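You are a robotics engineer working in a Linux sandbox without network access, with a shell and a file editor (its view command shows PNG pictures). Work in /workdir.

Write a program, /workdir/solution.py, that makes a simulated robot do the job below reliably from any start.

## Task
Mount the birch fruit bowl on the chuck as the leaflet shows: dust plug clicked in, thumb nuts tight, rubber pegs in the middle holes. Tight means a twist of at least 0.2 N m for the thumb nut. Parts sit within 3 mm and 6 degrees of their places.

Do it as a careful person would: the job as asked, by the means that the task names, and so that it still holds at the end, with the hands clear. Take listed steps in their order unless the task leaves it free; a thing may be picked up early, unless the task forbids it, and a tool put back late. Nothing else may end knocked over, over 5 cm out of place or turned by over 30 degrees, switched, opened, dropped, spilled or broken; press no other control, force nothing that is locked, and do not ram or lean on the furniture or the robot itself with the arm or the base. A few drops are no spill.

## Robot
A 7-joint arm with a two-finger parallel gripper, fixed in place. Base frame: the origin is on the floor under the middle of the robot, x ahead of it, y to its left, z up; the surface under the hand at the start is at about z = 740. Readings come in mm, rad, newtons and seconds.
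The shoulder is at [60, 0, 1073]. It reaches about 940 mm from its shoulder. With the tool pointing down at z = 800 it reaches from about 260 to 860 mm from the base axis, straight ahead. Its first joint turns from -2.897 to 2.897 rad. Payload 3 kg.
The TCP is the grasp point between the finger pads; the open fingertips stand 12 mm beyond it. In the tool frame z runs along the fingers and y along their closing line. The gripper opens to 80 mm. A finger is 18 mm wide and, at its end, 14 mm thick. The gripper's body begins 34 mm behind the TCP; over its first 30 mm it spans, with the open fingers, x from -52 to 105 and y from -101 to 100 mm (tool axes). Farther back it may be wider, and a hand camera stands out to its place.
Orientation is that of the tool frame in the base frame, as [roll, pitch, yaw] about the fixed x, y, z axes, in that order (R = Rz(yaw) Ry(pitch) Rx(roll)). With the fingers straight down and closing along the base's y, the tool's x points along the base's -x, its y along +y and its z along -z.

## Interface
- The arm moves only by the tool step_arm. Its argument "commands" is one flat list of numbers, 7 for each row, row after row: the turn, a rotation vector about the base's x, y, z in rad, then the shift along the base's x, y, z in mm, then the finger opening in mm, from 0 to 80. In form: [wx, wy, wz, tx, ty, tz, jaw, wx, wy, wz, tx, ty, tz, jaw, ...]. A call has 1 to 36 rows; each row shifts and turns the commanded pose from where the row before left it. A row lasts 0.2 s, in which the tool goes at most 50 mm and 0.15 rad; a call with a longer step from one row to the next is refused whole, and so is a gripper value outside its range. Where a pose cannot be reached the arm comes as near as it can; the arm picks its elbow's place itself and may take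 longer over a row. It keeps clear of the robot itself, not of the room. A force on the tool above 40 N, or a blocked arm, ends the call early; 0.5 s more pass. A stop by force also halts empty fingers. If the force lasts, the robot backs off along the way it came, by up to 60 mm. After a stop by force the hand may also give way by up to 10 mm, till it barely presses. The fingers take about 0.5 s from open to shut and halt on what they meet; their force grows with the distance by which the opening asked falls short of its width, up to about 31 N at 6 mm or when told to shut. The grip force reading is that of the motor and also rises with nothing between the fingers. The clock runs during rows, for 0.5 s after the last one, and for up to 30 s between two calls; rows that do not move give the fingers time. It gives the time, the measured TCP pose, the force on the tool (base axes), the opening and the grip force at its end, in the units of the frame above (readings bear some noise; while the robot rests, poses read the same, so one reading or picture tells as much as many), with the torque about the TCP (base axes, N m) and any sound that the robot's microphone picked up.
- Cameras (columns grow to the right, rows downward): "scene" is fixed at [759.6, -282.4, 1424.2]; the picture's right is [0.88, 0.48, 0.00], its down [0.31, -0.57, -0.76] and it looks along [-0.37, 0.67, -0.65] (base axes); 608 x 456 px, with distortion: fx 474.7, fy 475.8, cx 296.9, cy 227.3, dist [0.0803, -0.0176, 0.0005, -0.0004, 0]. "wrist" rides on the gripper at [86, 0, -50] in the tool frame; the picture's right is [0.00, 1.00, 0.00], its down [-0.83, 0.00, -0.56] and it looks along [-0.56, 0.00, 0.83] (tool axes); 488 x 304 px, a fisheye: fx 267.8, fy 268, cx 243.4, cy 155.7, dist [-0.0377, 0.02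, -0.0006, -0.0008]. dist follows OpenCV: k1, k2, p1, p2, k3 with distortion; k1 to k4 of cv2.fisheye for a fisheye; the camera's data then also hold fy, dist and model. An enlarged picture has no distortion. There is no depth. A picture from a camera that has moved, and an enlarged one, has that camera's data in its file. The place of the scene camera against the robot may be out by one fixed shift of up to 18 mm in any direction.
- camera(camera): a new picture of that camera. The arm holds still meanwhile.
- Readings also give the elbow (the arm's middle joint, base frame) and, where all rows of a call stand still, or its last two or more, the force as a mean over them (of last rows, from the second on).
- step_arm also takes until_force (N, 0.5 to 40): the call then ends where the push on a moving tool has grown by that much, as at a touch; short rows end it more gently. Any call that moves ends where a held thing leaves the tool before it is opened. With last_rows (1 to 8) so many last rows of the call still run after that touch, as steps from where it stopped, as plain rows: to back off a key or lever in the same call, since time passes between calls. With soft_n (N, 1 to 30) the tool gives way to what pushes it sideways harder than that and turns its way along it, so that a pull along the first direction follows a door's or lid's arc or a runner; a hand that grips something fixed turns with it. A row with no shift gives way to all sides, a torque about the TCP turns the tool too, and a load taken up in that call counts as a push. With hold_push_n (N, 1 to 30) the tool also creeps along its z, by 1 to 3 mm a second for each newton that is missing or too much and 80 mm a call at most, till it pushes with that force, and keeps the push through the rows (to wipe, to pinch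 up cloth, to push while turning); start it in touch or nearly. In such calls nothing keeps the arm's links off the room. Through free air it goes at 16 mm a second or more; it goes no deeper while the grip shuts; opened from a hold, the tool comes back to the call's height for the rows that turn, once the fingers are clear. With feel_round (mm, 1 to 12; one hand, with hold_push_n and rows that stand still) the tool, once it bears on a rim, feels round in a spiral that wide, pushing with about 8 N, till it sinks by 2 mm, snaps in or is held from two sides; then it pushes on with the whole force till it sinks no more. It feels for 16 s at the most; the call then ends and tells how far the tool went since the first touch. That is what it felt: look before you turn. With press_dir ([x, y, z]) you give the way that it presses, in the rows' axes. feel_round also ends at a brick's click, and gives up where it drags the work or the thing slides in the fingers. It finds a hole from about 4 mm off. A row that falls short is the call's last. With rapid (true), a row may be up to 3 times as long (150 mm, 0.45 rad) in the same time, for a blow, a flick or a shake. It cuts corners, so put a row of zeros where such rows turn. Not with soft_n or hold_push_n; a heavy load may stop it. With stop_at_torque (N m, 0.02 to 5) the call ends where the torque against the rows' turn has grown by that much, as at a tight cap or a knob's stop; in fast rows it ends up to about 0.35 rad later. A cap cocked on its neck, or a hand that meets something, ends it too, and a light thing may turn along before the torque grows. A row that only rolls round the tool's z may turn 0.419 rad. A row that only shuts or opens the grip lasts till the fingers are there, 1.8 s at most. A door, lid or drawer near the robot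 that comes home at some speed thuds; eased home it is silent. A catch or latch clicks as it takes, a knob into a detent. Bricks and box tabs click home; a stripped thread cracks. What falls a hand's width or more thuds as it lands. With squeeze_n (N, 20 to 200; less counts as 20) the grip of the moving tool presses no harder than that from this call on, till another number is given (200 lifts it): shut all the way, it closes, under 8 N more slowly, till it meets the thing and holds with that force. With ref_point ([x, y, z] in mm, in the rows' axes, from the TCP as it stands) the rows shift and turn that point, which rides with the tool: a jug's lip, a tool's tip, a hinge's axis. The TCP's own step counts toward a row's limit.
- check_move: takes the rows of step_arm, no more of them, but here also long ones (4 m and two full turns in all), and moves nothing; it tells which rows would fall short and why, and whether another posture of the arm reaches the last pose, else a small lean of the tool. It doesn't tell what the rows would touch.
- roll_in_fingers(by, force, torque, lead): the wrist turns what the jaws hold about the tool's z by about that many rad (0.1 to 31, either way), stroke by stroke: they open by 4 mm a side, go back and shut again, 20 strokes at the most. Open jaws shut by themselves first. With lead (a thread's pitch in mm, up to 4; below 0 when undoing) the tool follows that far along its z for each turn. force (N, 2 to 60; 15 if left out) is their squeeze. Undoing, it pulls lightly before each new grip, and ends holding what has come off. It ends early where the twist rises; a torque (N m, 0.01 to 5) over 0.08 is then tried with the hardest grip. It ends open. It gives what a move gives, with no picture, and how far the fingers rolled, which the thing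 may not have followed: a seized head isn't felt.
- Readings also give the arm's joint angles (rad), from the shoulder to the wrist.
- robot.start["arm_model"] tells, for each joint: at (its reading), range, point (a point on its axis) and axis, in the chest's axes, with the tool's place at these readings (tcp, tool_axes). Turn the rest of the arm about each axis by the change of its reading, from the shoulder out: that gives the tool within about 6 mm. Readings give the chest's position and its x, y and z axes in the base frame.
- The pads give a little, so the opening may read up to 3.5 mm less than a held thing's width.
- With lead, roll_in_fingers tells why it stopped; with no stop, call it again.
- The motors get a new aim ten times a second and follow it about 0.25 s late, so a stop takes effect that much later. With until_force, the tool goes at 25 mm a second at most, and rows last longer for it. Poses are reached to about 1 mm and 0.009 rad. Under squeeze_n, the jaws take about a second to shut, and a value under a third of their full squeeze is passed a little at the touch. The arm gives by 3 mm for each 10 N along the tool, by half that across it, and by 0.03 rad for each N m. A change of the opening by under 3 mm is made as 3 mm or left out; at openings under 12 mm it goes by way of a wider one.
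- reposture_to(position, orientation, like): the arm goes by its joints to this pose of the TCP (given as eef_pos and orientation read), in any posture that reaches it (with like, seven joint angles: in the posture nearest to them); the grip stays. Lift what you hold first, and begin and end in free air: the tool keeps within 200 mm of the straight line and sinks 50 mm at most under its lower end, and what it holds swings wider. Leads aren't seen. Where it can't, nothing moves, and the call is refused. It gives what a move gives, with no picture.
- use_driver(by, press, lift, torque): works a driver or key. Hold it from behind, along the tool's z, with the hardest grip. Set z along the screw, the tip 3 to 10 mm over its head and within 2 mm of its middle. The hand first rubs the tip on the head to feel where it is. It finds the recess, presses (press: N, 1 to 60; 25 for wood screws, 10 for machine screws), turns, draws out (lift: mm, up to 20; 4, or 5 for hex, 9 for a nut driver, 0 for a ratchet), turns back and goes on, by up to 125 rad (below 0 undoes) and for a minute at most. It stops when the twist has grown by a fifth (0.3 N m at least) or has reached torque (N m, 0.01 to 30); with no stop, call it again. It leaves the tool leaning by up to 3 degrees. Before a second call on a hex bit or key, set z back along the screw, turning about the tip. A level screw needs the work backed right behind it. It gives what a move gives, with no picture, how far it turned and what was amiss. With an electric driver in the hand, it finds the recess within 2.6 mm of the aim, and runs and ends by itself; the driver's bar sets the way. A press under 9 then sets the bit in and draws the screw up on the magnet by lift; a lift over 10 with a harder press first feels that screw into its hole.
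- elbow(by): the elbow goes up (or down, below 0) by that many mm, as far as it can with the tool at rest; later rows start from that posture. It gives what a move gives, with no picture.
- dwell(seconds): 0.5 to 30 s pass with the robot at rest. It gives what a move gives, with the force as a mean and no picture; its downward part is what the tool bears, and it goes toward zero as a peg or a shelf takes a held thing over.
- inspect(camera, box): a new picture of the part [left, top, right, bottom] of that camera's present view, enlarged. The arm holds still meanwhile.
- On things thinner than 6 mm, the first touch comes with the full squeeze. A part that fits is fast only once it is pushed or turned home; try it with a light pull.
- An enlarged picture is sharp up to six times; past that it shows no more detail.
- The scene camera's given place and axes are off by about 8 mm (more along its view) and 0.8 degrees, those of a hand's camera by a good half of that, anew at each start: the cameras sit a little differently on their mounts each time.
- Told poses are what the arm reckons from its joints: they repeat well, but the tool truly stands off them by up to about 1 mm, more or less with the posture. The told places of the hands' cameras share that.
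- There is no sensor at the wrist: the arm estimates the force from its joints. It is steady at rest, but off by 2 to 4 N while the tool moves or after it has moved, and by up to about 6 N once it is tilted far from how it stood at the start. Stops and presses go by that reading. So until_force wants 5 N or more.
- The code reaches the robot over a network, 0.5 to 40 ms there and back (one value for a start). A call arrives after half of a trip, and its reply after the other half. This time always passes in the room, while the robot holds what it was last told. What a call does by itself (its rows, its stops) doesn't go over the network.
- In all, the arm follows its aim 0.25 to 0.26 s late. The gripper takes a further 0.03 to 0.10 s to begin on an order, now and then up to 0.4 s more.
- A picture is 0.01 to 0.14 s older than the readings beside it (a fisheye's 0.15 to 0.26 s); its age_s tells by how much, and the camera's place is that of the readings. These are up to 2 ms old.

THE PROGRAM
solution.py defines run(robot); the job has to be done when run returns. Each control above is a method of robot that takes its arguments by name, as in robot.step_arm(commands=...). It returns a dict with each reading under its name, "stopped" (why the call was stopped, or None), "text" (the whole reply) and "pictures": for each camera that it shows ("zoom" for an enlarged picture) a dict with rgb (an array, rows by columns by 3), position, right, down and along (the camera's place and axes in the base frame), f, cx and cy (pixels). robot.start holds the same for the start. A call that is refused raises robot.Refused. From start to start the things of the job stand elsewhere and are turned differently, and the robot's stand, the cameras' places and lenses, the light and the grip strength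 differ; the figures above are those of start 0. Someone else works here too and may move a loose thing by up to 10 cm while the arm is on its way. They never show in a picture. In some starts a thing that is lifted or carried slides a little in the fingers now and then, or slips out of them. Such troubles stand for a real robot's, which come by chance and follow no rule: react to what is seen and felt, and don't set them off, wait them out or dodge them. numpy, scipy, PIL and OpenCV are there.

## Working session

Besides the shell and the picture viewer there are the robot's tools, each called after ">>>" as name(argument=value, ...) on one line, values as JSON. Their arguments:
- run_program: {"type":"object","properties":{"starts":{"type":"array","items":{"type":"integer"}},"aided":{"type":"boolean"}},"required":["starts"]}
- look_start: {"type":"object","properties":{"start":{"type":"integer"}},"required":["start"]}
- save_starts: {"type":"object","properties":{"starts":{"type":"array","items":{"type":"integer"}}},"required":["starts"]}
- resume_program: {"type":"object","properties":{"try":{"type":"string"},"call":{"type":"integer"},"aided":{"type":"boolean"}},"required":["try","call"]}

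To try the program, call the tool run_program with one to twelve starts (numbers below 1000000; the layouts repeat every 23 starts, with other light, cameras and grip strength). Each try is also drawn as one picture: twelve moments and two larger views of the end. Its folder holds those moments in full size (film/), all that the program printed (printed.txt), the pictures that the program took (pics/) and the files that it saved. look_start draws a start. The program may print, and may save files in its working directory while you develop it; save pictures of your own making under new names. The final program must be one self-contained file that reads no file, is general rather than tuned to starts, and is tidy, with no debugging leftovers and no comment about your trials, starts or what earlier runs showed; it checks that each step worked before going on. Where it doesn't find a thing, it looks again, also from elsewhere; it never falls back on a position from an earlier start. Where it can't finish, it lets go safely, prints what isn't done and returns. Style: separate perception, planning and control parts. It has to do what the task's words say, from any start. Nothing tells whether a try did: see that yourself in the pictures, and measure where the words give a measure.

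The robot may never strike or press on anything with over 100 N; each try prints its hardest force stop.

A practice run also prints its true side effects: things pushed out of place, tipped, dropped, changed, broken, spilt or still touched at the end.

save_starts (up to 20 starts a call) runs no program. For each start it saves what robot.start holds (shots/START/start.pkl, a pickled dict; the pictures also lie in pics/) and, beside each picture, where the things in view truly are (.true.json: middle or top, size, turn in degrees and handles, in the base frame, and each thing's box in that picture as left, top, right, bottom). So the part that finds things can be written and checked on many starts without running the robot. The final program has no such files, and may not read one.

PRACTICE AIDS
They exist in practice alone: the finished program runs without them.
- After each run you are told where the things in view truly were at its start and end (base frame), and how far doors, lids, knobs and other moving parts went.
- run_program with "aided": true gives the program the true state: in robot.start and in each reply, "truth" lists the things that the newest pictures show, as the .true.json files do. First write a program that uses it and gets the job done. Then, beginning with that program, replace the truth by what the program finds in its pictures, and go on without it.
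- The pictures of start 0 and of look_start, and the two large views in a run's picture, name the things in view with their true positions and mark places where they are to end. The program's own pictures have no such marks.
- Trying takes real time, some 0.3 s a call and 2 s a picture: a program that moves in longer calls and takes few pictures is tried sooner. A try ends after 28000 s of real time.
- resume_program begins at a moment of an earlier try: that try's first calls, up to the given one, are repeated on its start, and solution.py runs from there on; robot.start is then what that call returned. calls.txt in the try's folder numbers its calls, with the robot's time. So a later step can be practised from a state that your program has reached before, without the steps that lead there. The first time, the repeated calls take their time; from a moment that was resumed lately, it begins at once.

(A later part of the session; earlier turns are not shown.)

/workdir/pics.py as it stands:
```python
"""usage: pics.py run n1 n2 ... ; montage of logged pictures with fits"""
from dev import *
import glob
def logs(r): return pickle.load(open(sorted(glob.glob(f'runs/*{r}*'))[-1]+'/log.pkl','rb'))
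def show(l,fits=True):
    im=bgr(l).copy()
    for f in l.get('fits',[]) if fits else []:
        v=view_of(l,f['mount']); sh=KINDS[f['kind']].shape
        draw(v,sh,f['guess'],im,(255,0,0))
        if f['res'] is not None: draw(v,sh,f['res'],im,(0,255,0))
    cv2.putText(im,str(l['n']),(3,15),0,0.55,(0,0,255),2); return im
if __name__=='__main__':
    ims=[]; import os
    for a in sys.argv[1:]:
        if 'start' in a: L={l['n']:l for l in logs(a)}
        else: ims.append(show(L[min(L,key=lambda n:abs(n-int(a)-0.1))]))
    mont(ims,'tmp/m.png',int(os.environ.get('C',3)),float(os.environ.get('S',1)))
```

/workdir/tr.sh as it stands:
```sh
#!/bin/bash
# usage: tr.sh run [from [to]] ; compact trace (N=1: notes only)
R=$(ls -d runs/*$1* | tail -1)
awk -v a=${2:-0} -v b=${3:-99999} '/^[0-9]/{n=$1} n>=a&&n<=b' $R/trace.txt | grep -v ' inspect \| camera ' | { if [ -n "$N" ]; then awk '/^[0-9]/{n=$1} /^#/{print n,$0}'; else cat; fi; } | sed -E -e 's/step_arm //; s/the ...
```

>>> run_program(starts=[46,47,48,49,50,51,52,53,54,55,56,57])

```text
start 46: the program ran to its end; ended at 885 s after 457 calls; force stops 0; side effects: none; picture: runs/024_start46/film.png
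truly, at the start (base frame, mm): jaw plate middle [215.0, 478.0, 750.0], turned 142.0 degrees; jaw plate middle [372.0, 646.0, 750.0], turned 118.0 degrees; jaw plate middle [245.0, 802.0, 750.0], turned -105.0 degrees; jaw plate middle [80.0, 637.0, 750.0], turned -83.0 degrees; rubber peg middle [643.0, 127.0, 761.0], turned -45.0 degrees; rubber peg middle [676.0, 95.0, 761.0], turned -45.0 degrees; rubber peg middle [679.0, 163.0, 761.0], turned -45.0 degrees; rubber peg middle [711.0, 130.0, 761.0], turned -45.0 degrees; rubber peg middle [714.0, 198.0, 761.0], turned -45.0 degrees; rubber peg middle [747.0, 165.0, 761.0], turned -45.0 degrees; rubber peg middle [750.0, 233.0, 761.0], turned -45.0 degrees; rubber peg middle [782.0, 201.0, 761.0], turned -45.0 degrees; birch fruit bowl middle [607.0, 319.0, 772.0], turned -24.0 degrees; dust plug middle [306.0, 394.0, 753.0], turned -93.0 degrees; thumb nut middle [368.0, 302.0, 752.0], turned -28.0 degrees; thumb nut middle [405.0, 209.0, 752.0], turned -158.0 degrees
truly, at the end (base frame, mm): jaw plate middle [495.0, 452.0, 832.0], turned 0.0 degrees; jaw plate middle [424.0, 523.0, 832.0], turned 90.0 degrees; jaw plate middle [424.0, 382.0, 832.0], turned -90.0 degrees; jaw plate middle [353.0, 452.0, 832.0], turned -180.0 degrees; rubber peg middle [384.0, 357.0, 836.0], turned 0.0 degrees; rubber peg middle [329.0, 413.0, 836.0], turned 23.0 degrees; rubber peg middle [464.0, 357.0, 836.0], turned -90.0 degrees; rubber peg middle [328.0, 492.0, 836.0], turned 45.0 degrees; rubber peg middle [519.0, 413.0, 836.0], turned -90.0 degrees; rubber peg middle [385.0, 548.0, 836.0], turned 45.0 degrees; rubber peg middle [520.0, 492.0, 836.0], turned -1.0 degrees; rubber peg middle [464.0, 548.0, 836.0],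 turned 22.0 degrees; birch fruit bowl middle [425.0, 454.0, 862.0], turned -69.0 degrees; chuck leaflet middle [609.0, 740.0, 873.0], turned -43.0 degrees
[455] The bowl is mounted.

start 47: the program ran to its end; ended at 963 s after 505 calls; force stops 0; side effects: none; picture: runs/024_start47/film.png
truly, at the start (base frame, mm): jaw plate middle [263.0, 417.0, 750.0], turned 162.0 degrees; jaw plate middle [432.0, 568.0, 750.0], turned -40.0 degrees; jaw plate middle [312.0, 725.0, 750.0], turned 32.0 degrees; jaw plate middle [147.0, 581.0, 750.0], turned -30.0 degrees; rubber peg middle [714.0, 57.0, 761.0], turned -45.0 degrees; rubber peg middle [747.0, 24.0, 761.0], turned -45.0 degrees; rubber peg middle [750.0, 92.0, 761.0], turned -45.0 degrees; rubber peg middle [782.0, 59.0, 761.0], turned -45.0 degrees; rubber peg middle [785.0, 127.0, 761.0], turned -45.0 degrees; rubber peg middle [817.0, 95.0, 761.0], turned -45.0 degrees; rubber peg middle [820.0, 163.0, 761.0], turned -45.0 degrees; rubber peg middle [853.0, 130.0, 761.0], turned -45.0 degrees; birch fruit bowl middle [705.0, 286.0, 772.0], turned -57.0 degrees; dust plug middle [369.0, 245.0, 753.0], turned -55.0 degrees; thumb nut middle [542.0, 216.0, 752.0], turned 103.0 degrees; thumb nut middle [594.0, 171.0, 752.0], turned -42.0 degrees
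truly, at the end (base frame, mm): jaw plate middle [495.0, 452.0, 832.0], turned 90.0 degrees; jaw plate middle [565.0, 382.0, 832.0], turned 0.0 degrees; jaw plate middle [495.0, 311.0, 832.0], turned -90.0 degrees; jaw plate middle [425.0, 382.0, 832.0], turned -180.0 degrees; rubber peg middle [456.0, 286.0, 836.0], turned -25.0 degrees; rubber peg middle [400.0, 342.0, 836.0], turned -24.0 degrees; rubber peg middle [399.0, 421.0, 836.0], turned 0.0 degrees; rubber peg middle [535.0, 286.0, 836.0], turned 0.0 degrees; rubber peg middle [455.0, 478.0, 836.0], turned -20.0 degrees; rubber peg middle [591.0, 342.0, 836.0], turned 1.0 degrees; rubber peg middle [535.0, 477.0, 836.0], turned 21.0 degrees; rubber peg middle [590.0, 422.0, 836.0], turned -179.0 degrees; birch fruit bowl middle [493.0, 382.0, 862.0], turned -127.0 degrees; chuck leaflet middle [797.0, 537.0, 873.0], turned -47.0 degrees
[443] rubber peg: a rubber peg was not found
[503] The bowl is mounted.

start 48: the program ran to its end; ended at 921 s after 459 calls; force stops 1, the hardest at 40 N; side effects: none; picture: runs/024_start48/film.png
truly, at the start (base frame, mm): jaw plate middle [223.0, 448.0, 750.0], turned -42.0 degrees; jaw plate middle [327.0, 734.0, 750.0], turned -132.0 degrees; jaw plate middle [143.0, 809.0, 750.0], turned -46.0 degrees; jaw plate middle [42.0, 640.0, 750.0], turned -111.0 degrees; rubber peg middle [608.0, 163.0, 761.0], turned -45.0 degrees; rubber peg middle [641.0, 130.0, 761.0], turned -45.0 degrees; rubber peg middle [643.0, 198.0, 761.0], turned -45.0 degrees; rubber peg middle [676.0, 165.0, 761.0], turned -45.0 degrees; rubber peg middle [679.0, 233.0, 761.0], turned -45.0 degrees; rubber peg middle [711.0, 201.0, 761.0], turned -45.0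 degrees; rubber peg middle [714.0, 269.0, 761.0], turned -45.0 degrees; rubber peg middle [747.0, 236.0, 761.0], turned -45.0 degrees; birch fruit bowl middle [555.0, 443.0, 772.0], turned -21.0 degrees; dust plug middle [308.0, 365.0, 753.0], turned -45.0 degrees; thumb nut middle [401.0, 326.0, 752.0], turned -48.0 degrees; thumb nut middle [355.0, 394.0, 752.0], turned 130.0 degrees
truly, at the end (base frame, mm): jaw plate middle [460.0, 488.0, 832.0], turned 0.0 degrees; jaw plate middle [389.0, 559.0, 832.0], turned 90.0 degrees; jaw plate middle [389.0, 417.0, 832.0], turned -90.0 degrees; jaw plate middle [318.0, 488.0, 832.0], turned 180.0 degrees; rubber peg middle [608.0, 163.0, 761.0], turned -45.0 degrees; rubber peg middle [641.0, 130.0, 761.0], turned -45.0 degrees; rubber peg middle [643.0, 198.0, 761.0], turned -45.0 degrees; rubber peg middle [676.0, 165.0, 761.0], turned -45.0 degrees; rubber peg middle [679.0, 233.0, 761.0], turned -45.0 degrees; rubber peg middle [711.0, 201.0, 761.0], turned -45.0 degrees; rubber peg middle [714.0, 269.0, 761.0], turned -45.0 degrees; rubber peg middle [747.0, 236.0, 761.0], turned -45.0 degrees; birch fruit bowl middle [555.0, 443.0, 772.0], turned -21.0 degrees; dust plug middle [389.0, 488.0, 820.0], turned -45.0 degrees; thumb nut middle [389.0, 526.0, 842.0], turned -51.0 degrees; thumb nut middle [382.0, 248.0, 752.0], turned 36.0 degrees
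[130] jaw plate: the jaw plate does not go into its place
[183] thumb nut: the thumb nut slipped out of the fingers
[187] thumb nut: the thumb nut is no longer where it was seen
[250] thumb nut: the hand stopped short of the thumb nut
[391] thumb nut: a thumb nut was not found
[423] thumb nut: a thumb nut was not found
[457] thumb nut: a thumb nut was not found
[457] Stopped: gave up at the thumb nut. Not done: thumb nut, rubber peg, fruit bowl

start 49: the program ran to its end; ended at 903 s after 464 calls; force stops 0; side effects: none; picture: runs/024_start49/film.png
truly, at the start (base frame, mm): jaw plate middle [289.0, 398.0, 750.0], turned -139.0 degrees; jaw plate middle [351.0, 661.0, 750.0], turned -131.0 degrees; jaw plate middle [263.0, 847.0, 750.0], turned -31.0 degrees; jaw plate middle [148.0, 604.0, 750.0], turned -7.0 degrees; rubber peg middle [643.0, 127.0, 761.0], turned -45.0 degrees; rubber peg middle [676.0, 95.0, 761.0], turned -45.0 degrees; rubber peg middle [679.0, 163.0, 761.0], turned -45.0 degrees; rubber peg middle [711.0, 130.0, 761.0], turned -45.0 degrees; rubber peg middle [714.0, 198.0, 761.0], turned -45.0 degrees; rubber peg middle [747.0, 165.0, 761.0], turned -45.0 degrees; rubber peg middle [750.0, 233.0, 761.0], turned -45.0 degrees; rubber peg middle [782.0, 201.0, 761.0], turned -45.0 degrees; birch fruit bowl middle [586.0, 304.0, 772.0], turned -53.0 degrees; dust plug middle [340.0, 259.0, 753.0], turned 46.0 degrees; thumb nut middle [401.0, 317.0, 752.0], turned -30.0 degrees; thumb nut middle [397.0, 250.0, 752.0], turned -31.0 degrees
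truly, at the end (base frame, mm): jaw plate middle [495.0, 453.0, 832.0], turned 1.0 degrees; jaw plate middle [424.0, 523.0, 832.0], turned 90.0 degrees; jaw plate middle [424.0, 382.0, 832.0], turned -90.0 degrees; jaw plate middle [354.0, 453.0, 832.0], turned 180.0 degrees; rubber peg middle [384.0, 357.0, 836.0], turned 20.0 degrees; rubber peg middle [328.0, 413.0, 836.0], turned 33.0 degrees; rubber peg middle [464.0, 357.0, 836.0], turned -79.0 degrees; rubber peg middle [329.0, 492.0, 836.0], turned 64.0 degrees; rubber peg middle [520.0, 413.0, 836.0], turned -109.0 degrees; rubber peg middle [385.0, 548.0, 836.0], turned -36.0 degrees; rubber peg middle [520.0, 492.0, 836.0], turned 19.0 degrees; rubber peg middle [464.0, 549.0, 836.0], turned 19.0 degrees; birch fruit bowl middle [423.0, 454.0, 862.0], turned -96.0 degrees; chuck leaflet middle [683.0, 649.0, 873.0], turned -44.0 degrees
[462] The bowl is mounted.

start 50: the program ran to its end; ended at 1037 s after 483 calls; force stops 1, the hardest at 40 N; side effects: none; picture: runs/024_start50/film.png
truly, at the start (base frame, mm): jaw plate middle [416.0, 62.0, 750.0], turned 61.0 degrees; jaw plate middle [659.0, 162.0, 750.0], turned 77.0 degrees; jaw plate middle [718.0, 334.0, 750.0], turned 111.0 degrees; jaw plate middle [462.0, 296.0, 750.0], turned -5.0 degrees; rubber peg middle [495.0, -415.0, 761.0], turned -90.0 degrees; rubber peg middle [495.0, -461.0, 761.0], turned -90.0 degrees; rubber peg middle [545.0, -415.0, 761.0], turned -90.0 degrees; rubber peg middle [545.0, -461.0, 761.0], turned -90.0 degrees; rubber peg middle [595.0, -415.0, 761.0], turned -90.0 degrees; rubber peg middle [595.0, -461.0, 761.0], turned -90.0 degrees; rubber peg middle [645.0, -415.0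, 761.0], turned -90.0 degrees; rubber peg middle [645.0, -461.0, 761.0], turned -90.0 degrees; birch fruit bowl middle [609.0, -194.0, 772.0], turned -87.0 degrees; dust plug middle [404.0, -121.0, 753.0], turned -46.0 degrees; thumb nut middle [382.0, -173.0, 752.0], turned -90.0 degrees; thumb nut middle [474.0, -159.0, 752.0], turned -95.0 degrees
truly, at the end (base frame, mm): jaw plate middle [620.0, -80.0, 832.0], turned -45.0 degrees; jaw plate middle [620.0, 21.0, 832.0], turned 45.0 degrees; jaw plate middle [520.0, 20.0, 832.0], turned 135.0 degrees; jaw plate middle [520.0, -80.0, 832.0], turned -134.0 degrees; rubber peg middle [474.0, 10.0, 836.0], turned -49.0 degrees; rubber peg middle [474.0, -70.0, 836.0], turned -128.0 degrees; rubber peg middle [530.0, 66.0, 836.0], turned -18.0 degrees; rubber peg middle [531.0, -125.0, 836.0], turned -119.0 degrees; rubber peg middle [609.0, 66.0, 836.0], turned -46.0 degrees; rubber peg middle [610.0, -125.0, 836.0], turned -42.0 degrees; rubber peg middle [666.0, 10.0, 836.0], turned -70.0 degrees; rubber peg middle [665.0, -69.0, 836.0], turned -134.0 degrees; birch fruit bowl middle [569.0, -28.0, 862.0], turned -152.0 degrees; chuck leaflet middle [904.0, -121.0, 873.0], turned -95.0 degrees
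[78] jaw plate: the fingers did not shut on the jaw plate
[80] jaw plate: the jaw plate is no longer where it was seen
[132] jaw plate: the jaw plate slipped out of the fingers
[136] jaw plate: the jaw plate is no longer where it was seen
[481] The bowl is mounted.

start 51: the program ran to its end; ended at 977 s after 494 calls; force stops 0; side effects: none; picture: runs/024_start51/film.png
truly, at the start (base frame, mm): jaw plate middle [252.0, 442.0, 750.0], turned 109.0 degrees; jaw plate middle [452.0, 535.0, 750.0], turned 36.0 degrees; jaw plate middle [287.0, 727.0, 750.0], turned 18.0 degrees; jaw plate middle [78.0, 563.0, 750.0], turned -174.0 degrees; rubber peg middle [643.0, 57.0, 761.0], turned -45.0 degrees; rubber peg middle [676.0, 24.0, 761.0], turned -45.0 degrees; rubber peg middle [679.0, 92.0, 761.0], turned -45.0 degrees; rubber peg middle [711.0, 59.0, 761.0], turned -45.0 degrees; rubber peg middle [714.0, 127.0, 761.0], turned -45.0 degrees; rubber peg middle [747.0, 95.0, 761.0], turned -45.0 degrees; rubber peg middle [750.0, 163.0, 761.0], turned -45.0 degrees; rubber peg middle [782.0, 130.0, 761.0], turned -45.0 degrees; birch fruit bowl middle [611.0, 236.0, 772.0], turned -48.0 degrees; dust plug middle [284.0, 295.0, 753.0], turned 92.0 degrees; thumb nut middle [402.0, 279.0, 752.0], turned -34.0 degrees; thumb nut middle [362.0, 335.0, 752.0], turned 34.0 degrees
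truly, at the end (base frame, mm): jaw plate middle [495.0, 382.0, 832.0], turned 0.0 degrees; jaw plate middle [424.0, 453.0, 832.0], turned 90.0 degrees; jaw plate middle [353.0, 382.0, 832.0], turned -180.0 degrees; jaw plate middle [424.0, 311.0, 832.0], turned -90.0 degrees; rubber peg middle [385.0, 286.0, 836.0], turned -44.0 degrees; rubber peg middle [328.0, 342.0, 836.0], turned 22.0 degrees; rubber peg middle [464.0, 286.0, 836.0], turned -90.0 degrees; rubber peg middle [328.0, 421.0, 836.0], turned 46.0 degrees; rubber peg middle [520.0, 342.0, 836.0], turned -90.0 degrees; rubber peg middle [385.0, 478.0, 836.0], turned 45.0 degrees; rubber peg middle [521.0, 421.0, 836.0], turned -1.0 degrees; rubber peg middle [464.0, 477.0, 836.0], turned 22.0 degrees; birch fruit bowl middle [425.0, 382.0, 862.0], turned -92.0 degrees; chuck leaflet middle [680.0, 588.0, 873.0], turned -43.0 degrees
[132] jaw plate: the jaw plate is no longer where it was seen
[492] The bowl is mounted.

start 52: the program ran to its end; ended at 1196 s after 661 calls; force stops 0; side effects: none; picture: runs/024_start52/film.png
truly, at the start (base frame, mm): jaw plate middle [349.0, 150.0, 750.0], turned -151.0 degrees; jaw plate middle [558.0, 191.0, 750.0], turned -74.0 degrees; jaw plate middle [690.0, 395.0, 750.0], turned -127.0 degrees; jaw plate middle [488.0, 380.0, 750.0], turned 171.0 degrees; rubber peg middle [445.0, -365.0, 761.0], turned -90.0 degrees; rubber peg middle [445.0, -411.0, 761.0], turned -90.0 degrees; rubber peg middle [495.0, -365.0, 761.0], turned -90.0 degrees; rubber peg middle [495.0, -411.0, 761.0], turned -90.0 degrees; rubber peg middle [545.0, -365.0, 761.0], turned -90.0 degrees; rubber peg middle [545.0, -411.0, 761.0], turned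 -90.0 degrees; rubber peg middle [595.0, -365.0, 761.0], turned -90.0 degrees; rubber peg middle [595.0, -411.0, 761.0], turned -90.0 degrees; birch fruit bowl middle [584.0, -227.0, 772.0], turned -89.0 degrees; dust plug middle [322.0, 7.0, 753.0], turned -95.0 degrees; thumb nut middle [402.0, -6.0, 752.0], turned 158.0 degrees; thumb nut middle [448.0, -118.0, 752.0], turned -80.0 degrees
truly, at the end (base frame, mm): jaw plate middle [570.0, -30.0, 832.0], turned -45.0 degrees; jaw plate middle [570.0, 70.0, 832.0], turned 45.0 degrees; jaw plate middle [470.0, -30.0, 832.0], turned -135.0 degrees; jaw plate middle [470.0, 70.0, 832.0], turned 135.0 degrees; rubber peg middle [424.0, 60.0, 836.0], turned -67.0 degrees; rubber peg middle [445.0, -411.0, 761.0], turned -90.0 degrees; rubber peg middle [480.0, -76.0, 836.0], turned -136.0 degrees; rubber peg middle [480.0, 115.0, 836.0], turned 0.0 degrees; rubber peg middle [559.0, -75.0, 836.0], turned -135.0 degrees; rubber peg middle [559.0, 115.0, 836.0], turned 1.0 degrees; rubber peg middle [615.0, -19.0, 836.0], turned -136.0 degrees; rubber peg middle [616.0, 60.0, 836.0], turned -23.0 degrees; birch fruit bowl middle [584.0, -227.0, 772.0], turned -89.0 degrees; dust plug middle [520.0, 20.0, 821.0], turned -117.0 degrees; thumb nut middle [547.0, -7.0, 842.0], turned 126.0 degrees; thumb nut middle [493.0, 47.0, 842.0], turned -128.0 degrees
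[481] rubber peg: the rubber peg is no longer where it was seen
[524] rubber peg: a rubber peg was not found
[558] rubber peg: a rubber peg was not found
[590] rubber peg: a rubber peg was not found
[626] rubber peg: a rubber peg was not found
[659] rubber peg: a rubber peg was not found
[659] Stopped: gave up at the rubber peg. Not done: rubber peg, fruit bowl

start 53: the program ran to its end; ended at 281 s after 137 calls; force stops 0; side effects: none; picture: runs/024_start53/film.png
truly, at the start (base frame, mm): jaw plate middle [274.0, 550.0, 750.0], turned 133.0 degrees; jaw plate middle [480.0, 704.0, 750.0], turned 143.0 degrees; jaw plate middle [320.0, 812.0, 750.0], turned -88.0 degrees; jaw plate middle [133.0, 673.0, 750.0], turned 31.0 degrees; rubber peg middle [750.0, 163.0, 761.0], turned -45.0 degrees; rubber peg middle [782.0, 130.0, 761.0], turned -45.0 degrees; rubber peg middle [785.0, 198.0, 761.0], turned -45.0 degrees; rubber peg middle [817.0, 165.0, 761.0], turned -45.0 degrees; rubber peg middle [820.0, 233.0, 761.0], turned -45.0 degrees; rubber peg middle [853.0, 201.0, 761.0], turned -45.0 degrees; rubber peg middle [856.0, 269.0, 761.0], turned -45.0 degrees; rubber peg middle [888.0, 236.0, 761.0], turned -45.0 degrees; birch fruit bowl middle [705.0, 343.0, 772.0], turned -47.0 degrees; dust plug middle [345.0, 392.0, 753.0], turned -48.0 degrees; thumb nut middle [530.0, 367.0, 752.0], turned -39.0 degrees; thumb nut middle [507.0, 275.0, 752.0], turned 145.0 degrees
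truly, at the end (base frame, mm): jaw plate middle [530.0, 559.0, 832.0], turned 90.0 degrees; jaw plate middle [480.0, 704.0, 750.0], turned 143.0 degrees; jaw plate middle [460.0, 488.0, 832.0], turned -180.0 degrees; jaw plate middle [601.0, 488.0, 832.0], turned 0.0 degrees; rubber peg middle [750.0, 163.0, 761.0], turned -45.0 degrees; rubber peg middle [782.0, 130.0, 761.0], turned -45.0 degrees; rubber peg middle [785.0, 198.0, 761.0], turned -45.0 degrees; rubber peg middle [817.0, 165.0, 761.0], turned -45.0 degrees; rubber peg middle [820.0, 233.0, 761.0], turned -45.0 degrees; rubber peg middle [853.0, 201.0, 761.0], turned -45.0 degrees; rubber peg middle [856.0, 269.0, 761.0], turned -45.0 degrees; rubber peg middle [888.0, 236.0, 761.0], turned -45.0 degrees; birch fruit bowl middle [705.0, 343.0, 772.0], turned -47.0 degrees; dust plug middle [530.0, 488.0, 820.0], turned -71.0 degrees; thumb nut middle [556.0, 212.0, 752.0], turned 7.0 degrees; thumb nut middle [507.0, 275.0, 752.0], turned 145.0 degrees
[63] jaw plate: the jaw plate is no longer where it was seen
[65] jaw plate: there is no free way
[135] jaw plate: the jaw plate can't be taken where it is
[135] jaw plate: the jaw plate can't be taken where it is
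[135] jaw plate: the jaw plate can't be taken where it is
[135] jaw plate: the jaw plate can't be taken where it is
[135] Stopped: gave up at the jaw plate. Not done: jaw plate, thumb nut, rubber peg, fruit bowl

start 54: the program ran to its end; ended at 1131 s after 615 calls; force stops 0; side effects: none; picture: runs/024_start54/film.png
truly, at the start (base frame, mm): jaw plate middle [256.0, 420.0, 750.0], turned 39.0 degrees; jaw plate middle [401.0, 549.0, 750.0], turned 152.0 degrees; jaw plate middle [317.0, 768.0, 750.0], turned 5.0 degrees; jaw plate middle [153.0, 617.0, 750.0], turned 40.0 degrees; rubber peg middle [679.0, 92.0, 761.0], turned -45.0 degrees; rubber peg middle [711.0, 59.0, 761.0], turned -45.0 degrees; rubber peg middle [714.0, 127.0, 761.0], turned -45.0 degrees; rubber peg middle [747.0, 95.0, 761.0], turned -45.0 degrees; rubber peg middle [750.0, 163.0, 761.0], turned -45.0 degrees; rubber peg middle [782.0, 130.0, 761.0], turned -45.0 degrees; rubber peg middle [785.0, 198.0, 761.0], turned -45.0 degrees; rubber peg middle [817.0, 165.0, 761.0], turned -45.0 degrees; birch fruit bowl middle [650.0, 304.0, 772.0], turned -40.0 degrees; dust plug middle [358.0, 295.0, 753.0], turned 170.0 degrees; thumb nut middle [418.0, 242.0, 752.0], turned -45.0 degrees; thumb nut middle [480.0, 228.0, 752.0], turned -122.0 degrees
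truly, at the end (base frame, mm): jaw plate middle [530.0, 417.0, 832.0], turned 0.0 degrees; jaw plate middle [460.0, 488.0, 832.0], turned 90.0 degrees; jaw plate middle [459.0, 346.0, 832.0], turned -90.0 degrees; jaw plate middle [389.0, 417.0, 832.0], turned -180.0 degrees; rubber peg middle [364.0, 377.0, 836.0], turned -2.0 degrees; rubber peg middle [711.0, 59.0, 761.0], turned -45.0 degrees; rubber peg middle [499.0, 321.0, 836.0], turned -22.0 degrees; rubber peg middle [364.0, 457.0, 836.0], turned 45.0 degrees; rubber peg middle [555.0, 378.0, 836.0], turned -90.0 degrees; rubber peg middle [420.0, 513.0, 836.0], turned 45.0 degrees; rubber peg middle [555.0, 457.0, 836.0], turned 23.0 degrees; rubber peg middle [499.0, 513.0, 836.0], turned 23.0 degrees; birch fruit bowl middle [650.0, 304.0, 772.0], turned -40.0 degrees; dust plug middle [460.0, 417.0, 820.0], turned 147.0 degrees; thumb nut middle [460.0, 455.0, 842.0], turned -53.0 degrees; thumb nut middle [498.0, 417.0, 842.0], turned -177.0 degrees
[447] rubber peg: a rubber peg was not found
[481] rubber peg: a rubber peg was not found
[515] rubber peg: a rubber peg was not found
[548] rubber peg: a rubber peg was not found
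[580] rubber peg: a rubber peg was not found
[613] rubber peg: a rubber peg was not found
[613] Stopped: gave up at the rubber peg. Not done: rubber peg, fruit bowl

start 55: the program ran to its end; ended at 886 s after 441 calls; force stops 0; side effects: none; picture: runs/024_start55/film.png
truly, at the start (base frame, mm): jaw plate middle [277.0, 467.0, 750.0], turned 52.0 degrees; jaw plate middle [447.0, 643.0, 750.0], turned -139.0 degrees; jaw plate middle [334.0, 791.0, 750.0], turned -56.0 degrees; jaw plate middle [147.0, 633.0, 750.0], turned -136.0 degrees; rubber peg middle [714.0, 127.0, 761.0], turned -45.0 degrees; rubber peg middle [747.0, 95.0, 761.0], turned -45.0 degrees; rubber peg middle [750.0, 163.0, 761.0], turned -45.0 degrees; rubber peg middle [782.0, 130.0, 761.0], turned -45.0 degrees; rubber peg middle [785.0, 198.0, 761.0], turned -45.0 degrees; rubber peg middle [817.0, 165.0, 761.0], turned -45.0 degrees; rubber peg middle [820.0, 233.0, 761.0], turned -45.0 degrees; rubber peg middle [853.0, 201.0, 761.0], turned -45.0 degrees; birch fruit bowl middle [618.0, 357.0, 772.0], turned -39.0 degrees; dust plug middle [416.0, 399.0, 753.0], turned 68.0 degrees; thumb nut middle [454.0, 247.0, 752.0], turned -48.0 degrees; thumb nut middle [433.0, 206.0, 752.0], turned -52.0 degrees
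truly, at the end (base frame, mm): jaw plate middle [566.0, 452.0, 832.0], turned 0.0 degrees; jaw plate middle [495.0, 523.0, 832.0], turned 90.0 degrees; jaw plate middle [424.0, 453.0, 832.0], turned -180.0 degrees; jaw plate middle [495.0, 382.0, 832.0], turned -90.0 degrees; rubber peg middle [455.0, 357.0, 836.0], turned -22.0 degrees; rubber peg middle [400.0, 413.0, 836.0], turned 23.0 degrees; rubber peg middle [534.0, 357.0, 836.0], turned -22.0 degrees; rubber peg middle [400.0, 492.0, 836.0], turned -45.0 degrees; rubber peg middle [591.0, 413.0, 836.0], turned -4.0 degrees; rubber peg middle [455.0, 549.0, 836.0], turned -42.0 degrees; rubber peg middle [591.0, 492.0, 836.0], turned 21.0 degrees; rubber peg middle [535.0, 548.0, 836.0], turned -162.0 degrees; birch fruit bowl middle [496.0, 452.0, 862.0], turned -106.0 degrees; chuck leaflet middle [711.0, 706.0, 873.0], turned -49.0 degrees
[439] The bowl is mounted.

start 56: the program ran to its end; ended at 933 s after 476 calls; force stops 1, the hardest at 40 N; side effects: none; picture: runs/024_start56/film.png
truly, at the start (base frame, mm): jaw plate middle [385.0, 49.0, 750.0], turned 83.0 degrees; jaw plate middle [598.0, 72.0, 750.0], turned 81.0 degrees; jaw plate middle [704.0, 335.0, 750.0], turned -59.0 degrees; jaw plate middle [384.0, 235.0, 750.0], turned -7.0 degrees; rubber peg middle [445.0, -465.0, 761.0], turned -90.0 degrees; rubber peg middle [445.0, -511.0, 761.0], turned -90.0 degrees; rubber peg middle [495.0, -465.0, 761.0], turned -90.0 degrees; rubber peg middle [495.0, -511.0, 761.0], turned -90.0 degrees; rubber peg middle [545.0, -465.0, 761.0], turned -90.0 degrees; rubber peg middle [545.0, -511.0, 761.0], turned -90.0 degrees; rubber peg middle [595.0, -465.0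, 761.0], turned -90.0 degrees; rubber peg middle [595.0, -511.0, 761.0], turned -90.0 degrees; birch fruit bowl middle [586.0, -305.0, 772.0], turned -83.0 degrees; dust plug middle [350.0, -201.0, 753.0], turned -174.0 degrees; thumb nut middle [419.0, -101.0, 752.0], turned -60.0 degrees; thumb nut middle [375.0, -258.0, 752.0], turned -103.0 degrees
truly, at the end (base frame, mm): jaw plate middle [570.0, -30.0, 832.0], turned 45.0 degrees; jaw plate middle [570.0, -130.0, 832.0], turned -45.0 degrees; jaw plate middle [470.0, -30.0, 832.0], turned 135.0 degrees; jaw plate middle [470.0, -130.0, 832.0], turned -135.0 degrees; rubber peg middle [424.0, -41.0, 836.0], turned -68.0 degrees; rubber peg middle [480.0, 15.0, 836.0], turned 0.0 degrees; rubber peg middle [424.0, -119.0, 836.0], turned -68.0 degrees; rubber peg middle [480.0, -176.0, 836.0], turned -45.0 degrees; rubber peg middle [721.0, 67.0, 749.0], turned 100.0 degrees; rubber peg middle [559.0, -176.0, 836.0], turned -45.0 degrees; rubber peg middle [625.0, -33.0, 837.0], turned -83.0 degrees; rubber peg middle [616.0, -120.0, 836.0], turned -44.0 degrees; birch fruit bowl middle [521.0, -78.0, 862.0], turned -151.0 degrees; chuck leaflet middle [847.0, -120.0, 873.0], turned -94.0 degrees
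[474] The bowl is mounted.

start 57: the program ran to its end; ended at 1282 s after 732 calls; force stops 0; side effects: none; picture: runs/024_start57/film.png
truly, at the start (base frame, mm): jaw plate middle [175.0, 430.0, 750.0], turned 44.0 degrees; jaw plate middle [317.0, 626.0, 750.0], turned -58.0 degrees; jaw plate middle [204.0, 847.0, 750.0], turned -55.0 degrees; jaw plate middle [44.0, 650.0, 750.0], turned 170.0 degrees; rubber peg middle [573.0, 127.0, 761.0], turned -45.0 degrees; rubber peg middle [605.0, 95.0, 761.0], turned -45.0 degrees; rubber peg middle [608.0, 163.0, 761.0], turned -45.0 degrees; rubber peg middle [641.0, 130.0, 761.0], turned -45.0 degrees; rubber peg middle [643.0, 198.0, 761.0], turned -45.0 degrees; rubber peg middle [676.0, 165.0, 761.0], turned -45.0 degrees; rubber peg middle [679.0, 233.0, 761.0], turned -45.0 degrees; rubber peg middle [711.0, 201.0, 761.0], turned -45.0 degrees; birch fruit bowl middle [502.0, 328.0, 772.0], turned -57.0 degrees; dust plug middle [284.0, 252.0, 753.0], turned -27.0 degrees; thumb nut middle [298.0, 374.0, 752.0], turned -104.0 degrees; thumb nut middle [353.0, 237.0, 752.0], turned 161.0 degrees
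truly, at the end (base frame, mm): jaw plate middle [425.0, 452.0, 832.0], turned 0.0 degrees; jaw plate middle [354.0, 523.0, 832.0], turned 90.0 degrees; jaw plate middle [354.0, 382.0, 832.0], turned -90.0 degrees; jaw plate middle [283.0, 453.0, 832.0], turned -180.0 degrees; rubber peg middle [314.0, 357.0, 836.0], turned 0.0 degrees; rubber peg middle [258.0, 413.0, 836.0], turned -45.0 degrees; rubber peg middle [394.0, 357.0, 836.0], turned 1.0 degrees; rubber peg middle [258.0, 492.0, 836.0], turned -46.0 degrees; rubber peg middle [449.0, 413.0, 836.0], turned -45.0 degrees; rubber peg middle [314.0, 548.0, 836.0], turned 45.0 degrees; rubber peg middle [449.0, 492.0, 836.0], turned -45.0 degrees; rubber peg middle [394.0, 548.0, 836.0], turned 30.0 degrees; birch fruit bowl middle [355.0, 453.0, 862.0], turned -101.0 degrees
[117] jaw plate: the hand stopped short of the jaw plate
[481] fruit bowl: the fruit bowl is not in its place
[538] fruit bowl: a fruit bowl was not found
[586] fruit bowl: a fruit bowl was not found
[634] fruit bowl: a fruit bowl was not found
[682] fruit bowl: a fruit bowl was not found
[730] fruit bowl: a fruit bowl was not found
[730] Stopped: gave up at the fruit bowl. Not done: fruit bowl
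```

```bash
cd /workdir; N=1 W=120 ./tr.sh 024_start56 370 500 | grep -v "SIGHT\|NEXT"
```

```text
370 # LOWER short 1.7
372 # PLACED rubber peg [(0.99,1.0),(0.99,1.0),(0.99,1.0)] [0.14 0.08 0.58] 2
374 # PLAN c1 pitch 0.00 w -0.1 -> 0.5 out 0 goal [616. -40. 829.]
379 # HELD rubber peg [(0.99,0.39),(0.99,0.4)] [-1.48 -0.35 -0.35] [-0. -0. -0.]
379 # CHUCK [(0.84,0.34)] [-0.14 -0.03 -1.2 ] -3
383 # LOWER short 1.5
385 # PLACED rubber peg [(1.0,1.0),(1.0,1.0),(1.0,1.0)] [ 0.03 -0.01 0.03] 2
387 # PLAN c1 pitch 0.00 w 0.0 -> 0.3 out 0 goal [ 560. -176. 829.]
392 # HELD rubber peg [(1.0,0.4),(1.0,0.4)] [-1.33 -0.48 -0.26] [-0. -0. -0.]
392 # CHUCK [(0.84,0.36)] [-0.04 0.3 0.4 ] -1
395 # LOWER short 0.1
397 # PLACED rubber peg [(0.98,1.0),(0.98,1.0),(0.98,1.0)] [0.86 0.12 1.48] 3
399 # PLAN c1 pitch 0.00 w 1.3 -> 0.1 out 0 goal [560. 16. 829.]
404 # HELD rubber peg [(1.0,0.4),(1.0,0.4)] [-0.75 -0.86 -0.47] [ 0. -0. -0.]
404 # CHUCK [(0.77,0.37)] [-0.4 -1.19 -1.21] 0
408 # LOWER short 1.3
410 # PLACED rubber peg [(0.98,1.0),(0.98,1.0),(0.98,1.0)] [-0.36 -1.02 -0.12] 3
412 # PLAN c1 pitch 0.00 w 0.1 -> 0.4 out 0 goal [ 480. -176. 829.]
417 # HELD rubber peg [(0.84,0.39),(0.84,0.39)] [-0.77 -0.34 -0.68] [-0. -0. 0.]
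417 # CHUCK [(0.84,0.34)] [ 0.35 -0.21 0.59] -1
421 # LOWER short -0.1
423 # PLACED rubber peg [(0.97,1.0),(0.97,1.0),(0.97,1.0)] [ 0.24 -0.23 0.42] 2
425 # PLAN c1 pitch 0.00 w 0.1 -> 0.7 out 0 goal [481. 16. 829.]
430 # HELD rubber peg [(1.0,0.4),(1.0,0.4)] [-0.06 -0.78 -0.26] [-0. -0. -0.]
430 # CHUCK [(0.8,0.24)] [ 0.58 -0.63 -0.3 ] 4
433 # LOWER short 1.0
435 # PLACED rubber peg [(0.98,1.0),(0.98,1.0),(0.99,1.0)] [ 0.41 -0.42 0.18] 3
437 # PLAN c0 pitch 0.00 w 0.3 -> 0.2 out 0 goal [ 424. -120. 829.]
442 # HELD rubber peg [(1.0,0.39),(1.0,0.39)] [-0.82 -0.54 -0.45] [-0. -0. 0.]
442 # CHUCK [(0.86,0.48)] [ 0.2 -0.97 -0.04] 2
446 # LOWER short 0.2
448 # PLACED rubber peg [(1.0,1.0),(1.0,1.0),(1.0,1.0)] [0.58 0.02 0.43] 2
450 # PLAN c0 pitch 0.00 w 0.6 -> 0.2 out 0 goal [424. -40. 829.]
455 # HELD rubber peg [(1.0,0.38),(1.0,0.38)] [ 0.39 -0.54 -0.3 ] [ 0. -0. -0.]
455 # CHUCK [(0.83,0.47)] [ 0.68 -1.57 -0.15] 0
459 # LOWER short 0.3
461 # PLACED rubber peg [(0.98,1.0),(0.98,1.0),(0.98,1.0)] [ 0.64 -0.58 0.28] 3
463 # PLAN c2 pitch 0.00 w 1.8 -> 0.3 out 0 goal [520. -80. 829.]
468 # HELD fruit bowl [(0.8,0.86),(0.8,0.87)] [ 0.04 -0.38 -0.41] [-0. -3. 0.]
468 # CHUCK [(0.84,0.15)] [ 0.82 -0.25 0.09] 2
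471 # LOWER short -0.3
473 # PLACED fruit bowl [(0.99,0.93),(0.99,0.93),(0.99,0.93)] [0.49 1.1 0.47] 5
473 # PRINT The bowl is mounted.
```

```bash
cd /workdir && grep -h "left the tool" runs/024*/trace.txt | sed -E 's/F \[.*w /w /' | cut -c1-200; for s in 48 50; do n=$(grep "left the tool" runs/024_start$s/trace.txt | head -1 | cut -d' ' -f1); ./tr.sh 024_start$s $((n-3)) $((n+4)) | cut -c1-150; echo; done
```

```text
183 step_arm 13r d=[48.0, 254.8, 106.2] j=0  -> t 402.2 [340.1, 271.3, 876.5] [-3.136, 0.0, -2.093] w the measured one']
132 step_arm 16r d=[-195.6, -311.3, 107.3] j=0  -> t 302.7 [719.0, 328.1, 887.4] [3.14, 0.007, -1.216] w the measured one']
180 3r d=[-0.4,-0.7,-55.0] j=41 {'until_force': 8.0} -> t 399.0 [340.2,272.6,766.2] F [-0.6,2.5,5.6] w 40.9 0.1 
181 2r d=[0.0,0.0,0.0] j=0 -> t 400.1 [340.2,272.6,766.2] F [-0.6,2.4,5.5] w 24.9 29.3 
182 3r d=[-0.1,-0.7,12.3] j=0 -> t 401.2 [340.3,271.3,779.0] F [-0.2,1.1,-1.1] w 24.9 29.2 
183 13r d=[48.0,254.8,106.2] j=0 -> t 402.2 [340.1,271.3,876.5] F [1.2,2.6,0.4] w 0.0 17.9 ['stopped in row 4: the held thing left the tool; the comma
# PRINT thumb nut: the thumb nut slipped out of the fingers
184 10r d=[-20.6,-19.0,81.5] j=80 -> t 404.8 [319.7,252.1,958.2] F [2.6,2.5,3.0] w 80.0 0.1 
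# STOCK thumb nut [[401.0,225.0],[478.0,227.0],[533.0,272.0],[378.0,247.0]]
# NEXT thumb nut [378. 247. 760.] 
186 18r d=[58.1,-5.3,-136.7] j=41 -> t 409.4 [376.9,247.7,821.8] F [0.3,1.8,2.7] w 41.0 0.0 
# SIGHT thumb nut False [377.78 246.78 760.48] [(0.26,0.79)]
# PRINT thumb nut: the thumb nut is no longer where it was seen

129 3r d=[-1.9,1.2,-54.0] j=36 {'until_force': 8.0} -> t 299.4 [719.7,327.9,761.9] F [-0.9,0.3,1.0] w 36.8 0.1 ['stops so far: 1,the hardest at 40 N']
130 2r d=[0.0,0.0,0.0] j=0 -> t 300.5 [719.7,327.9,761.9] F [-1.6,-0.2,1.0] w 21.6 41.2 ['mean force: [-0.92,0.14,1.3]','stops so far: 1,the hardest a
131 2r d=[-0.0,0.1,11.5] j=0 -> t 301.4 [719.3,327.9,773.6] F [-0.8,2.1,-1.1] w 21.6 41.4 ['stops so far: 1,the hardest at 40 N']
132 16r d=[-195.6,-311.3,107.3] j=0 -> t 302.7 [719.0,328.1,887.4] F [-0.3,1.1,-2.3] w 0.0 31.6 ['stops so far: 1,the hardest at 40 N','stopped in row
# PRINT jaw plate: the jaw plate slipped out of the fingers
133 17r d=[-19.9,-9.7,76.7] j=80 -> t 306.7 [699.2,319.1,964.2] F [0.0,0.1,-0.3] w 79.2 0.0 ['mean force: [-0.05,0.02,-0.28]','stops so far: 1,the har
# STOCK jaw plate [[723.0,324.0]]
# NEXT jaw plate [723. 324. 755.] 
135 21r d=[23.5,5.3,-147.8] j=36 -> t 320.7 [723.5,324.6,815.6] F [-0.6,-0.1,-2.1] w 36.4 0.0 ['stops so far: 1,the hardest at 40 N']
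# SIGHT jaw plate False [722.7 324.42 755.38] [(0.49,1.0)]
# PRINT jaw plate: the jaw plate is no longer where it was seen
```

```bash
cd /workdir && ./tr.sh 024_start56 404 416 | cut -c1-150;  ./tr.sh 024_start56 461 476 | cut -c1-150; S=0.9 python3 pics.py 024_start56 411 431 462 464 469 474
```

```text
404 19r d=[16.3,481.0,86.5] j=0 -> t 815.0 [560.3,16.2,866.5] F [1.1,-2.2,-0.1] w 15.9 30.7 ['stops so far: 1,the hardest at 40 N']
# HELD rubber peg [(1.0,0.4),(1.0,0.4)] [-0.75 -0.86 -0.47] [ 0. -0. -0.]
# CHUCK [(0.77,0.37)] [-0.4 -1.19 -1.21] 0
406 4r d=[-0.7,-0.6,-12.5] j=0 -> t 816.5 [560.6,15.5,854.0] F [1.0,-0.2,2.9] w 15.9 30.8 ['stops so far: 1,the hardest at 40 N']
407 5r d=[-1.0,0.1,-12.5] j=0 {'until_force': 8.0} -> t 818.0 [559.9,15.7,844.5] F [-0.2,-1.1,1.4] w 15.9 31.3 ['stops so far: 1,the hardest at 40 N',
408 3r d=[0.0,0.0,0.0] j=0 {'hold_push_n': 10,'feel_round': 3,'press_dir': [0,0,-1]} -> t 823.4 [559.0,15.1,844.3] F [1.9,0.1,1.5] w 15.9 31.3 ['mean 
# LOWER short 1.3
409 2r d=[0.0,0.0,0.0] j=25 -> t 824.4 [559.0,15.1,844.2] F [1.7,0.0,1.4] w 25.0 0.2 ['mean force: [1.79,-0.02,1.55]','stops so far: 1,the hardest at 
410 4r d=[-0.6,-0.5,55.0] j=25 -> t 825.7 [558.1,14.3,899.2] F [1.5,-1.3,-1.1] w 25.0 0.1 ['stops so far: 1,the hardest at 40 N']
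# PLACED rubber peg [(0.98,1.0),(0.98,1.0),(0.98,1.0)] [-0.36 -1.02 -0.12] 3
# NEXT rubber peg [ 494. -511. 763.] 
412 18r d=[-63.8,-525.6,-75.4] j=32 -> t 830.9 [494.6,-510.7,823.8] F [0.3,-2.1,1.7] w 32.0 0.1 ['stops so far: 1,the hardest at 40 N']
# SIGHT rubber peg True [ 495.14 -510.78 762.81] [(1.0,1.0)]
# PLAN c1 pitch 0.00 w 0.1 -> 0.4 out 0 goal [ 480. -176. 829.]
414 3r d=[0.5,-0.1,-55.0] j=32 {'until_force': 8.0} -> t 834.2 [495.1,-510.0,768.7] F [1.9,-0.4,1.8] w 32.0 0.0 ['stops so far: 1,the hardest at 40 N'
415 2r d=[0.0,0.0,0.0] j=0 -> t 835.4 [494.8,-510.3,768.9] F [1.2,0.3,1.3] w 15.9 31.1 ['mean force: [1.37,0.0,1.51]','stops so far: 1,the hardest at 
416 2r d=[0.3,-0.5,11.9] j=0 -> t 836.3 [495.7,-511.4,780.9] F [2.1,-1.1,-2.5] w 15.9 31.2 ['stops so far: 1,the hardest at 40 N']
461 4r d=[-0.1,-0.6,55.0] j=25 -> t 910.8 [425.5,-41.0,899.3] F [0.1,-0.2,-1.5] w 25.0 0.1 ['stops so far: 1,the hardest at 40 N']
# PLACED rubber peg [(0.98,1.0),(0.98,1.0),(0.98,1.0)] [ 0.64 -0.58 0.28] 3
# NEXT fruit bowl [ 585. -305. 799.] 
463 13r d=[159.8,-264.1,-39.5] j=66 -> t 914.8 [585.6,-305.5,859.2] F [1.9,-2.0,0.8] w 65.5 0.1 ['stops so far: 1,the hardest at 40 N']
# SIGHT fruit bowl True [ 586.32 -304.94 798.81] [(0.99,1.0)]
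# PLAN c2 pitch 0.00 w 1.8 -> 0.3 out 0 goal [520. -80. 829.]
465 3r d=[0.7,0.6,-54.4] j=66 {'until_force': 8.0} -> t 918.1 [586.6,-304.2,805.1] F [0.5,-2.0,0.3] w 65.5 0.0 ['stops so far: 1,the hardest at 40 N']
466 2r d=[0.0,0.0,0.0] j=0 -> t 919.2 [586.5,-304.2,805.0] F [0.6,-2.4,0.8] w 48.9 30.8 ['mean force: [0.06,-2.15,0.89]','stops so far: 1,the hardest 
467 2r d=[-0.2,-0.7,11.8] j=0 -> t 920.2 [586.1,-304.6,816.8] F [2.6,-0.9,-3.2] w 48.9 30.5 ['stops so far: 1,the hardest at 40 N']
468 16r d=[-65.0,224.8,111.5] j=0 -> t 924.0 [521.3,-80.4,928.3] F [1.3,-1.0,-1.3] w 48.9 31.3 ['stops so far: 1,the hardest at 40 N']
# HELD fruit bowl [(0.8,0.86),(0.8,0.87)] [ 0.04 -0.38 -0.41] [-0. -3. 0.]
# CHUCK [(0.84,0.15)] [ 0.82 -0.25 0.09] 2
470 4r d=[0.6,0.7,-11.4] j=0 -> t 925.5 [521.5,-80.1,917.4] F [0.7,-1.1,-1.0] w 48.9 31.3 ['stops so far: 1,the hardest at 40 N']
471 8r d=[0.4,0.4,-24.2] j=0 {'until_force': 8.0} -> t 927.6 [522.7,-79.2,894.4] F [-0.5,-1.4,7.1] w 48.9 31.2 ['stops so far: 1,the hardest at 40 N']
# LOWER short -0.3
472 2r d=[0.0,0.0,0.0] j=59 -> t 928.8 [522.4,-79.4,892.8] F [1.5,-1.5,2.0] w 59.0 0.1 ['mean force: [1.45,-1.51,2.4]','stops so far: 1,the hardest at
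473 4r d=[0.3,0.0,55.0] j=59 -> t 930.1 [523.0,-79.5,947.2] F [0.7,-1.4,-0.9] w 59.0 0.1 ['heard: thud','stops so far: 1,the hardest at 40 N']
# PLACED fruit bowl [(0.99,0.93),(0.99,0.93),(0.99,0.93)] [0.49 1.1 0.47] 5
# PRINT The bowl is mounted.
475 2r d=[0.0,0.0,0.0] j=75 -> t 931.4 [523.0,-79.5,947.2] F [0.5,-1.3,-1.1] w 74.9 0.0 ['mean force: [0.56,-1.46,-1.03]','stops so far: 1,the hardest
476 4r d=[0.0,0.0,100.0] j=75 -> t 932.7 [523.1,-79.0,1048.0] F [0.4,-0.7,0.2] w 74.9 0.0 ['stops so far: 1,the hardest at 40 N']
```

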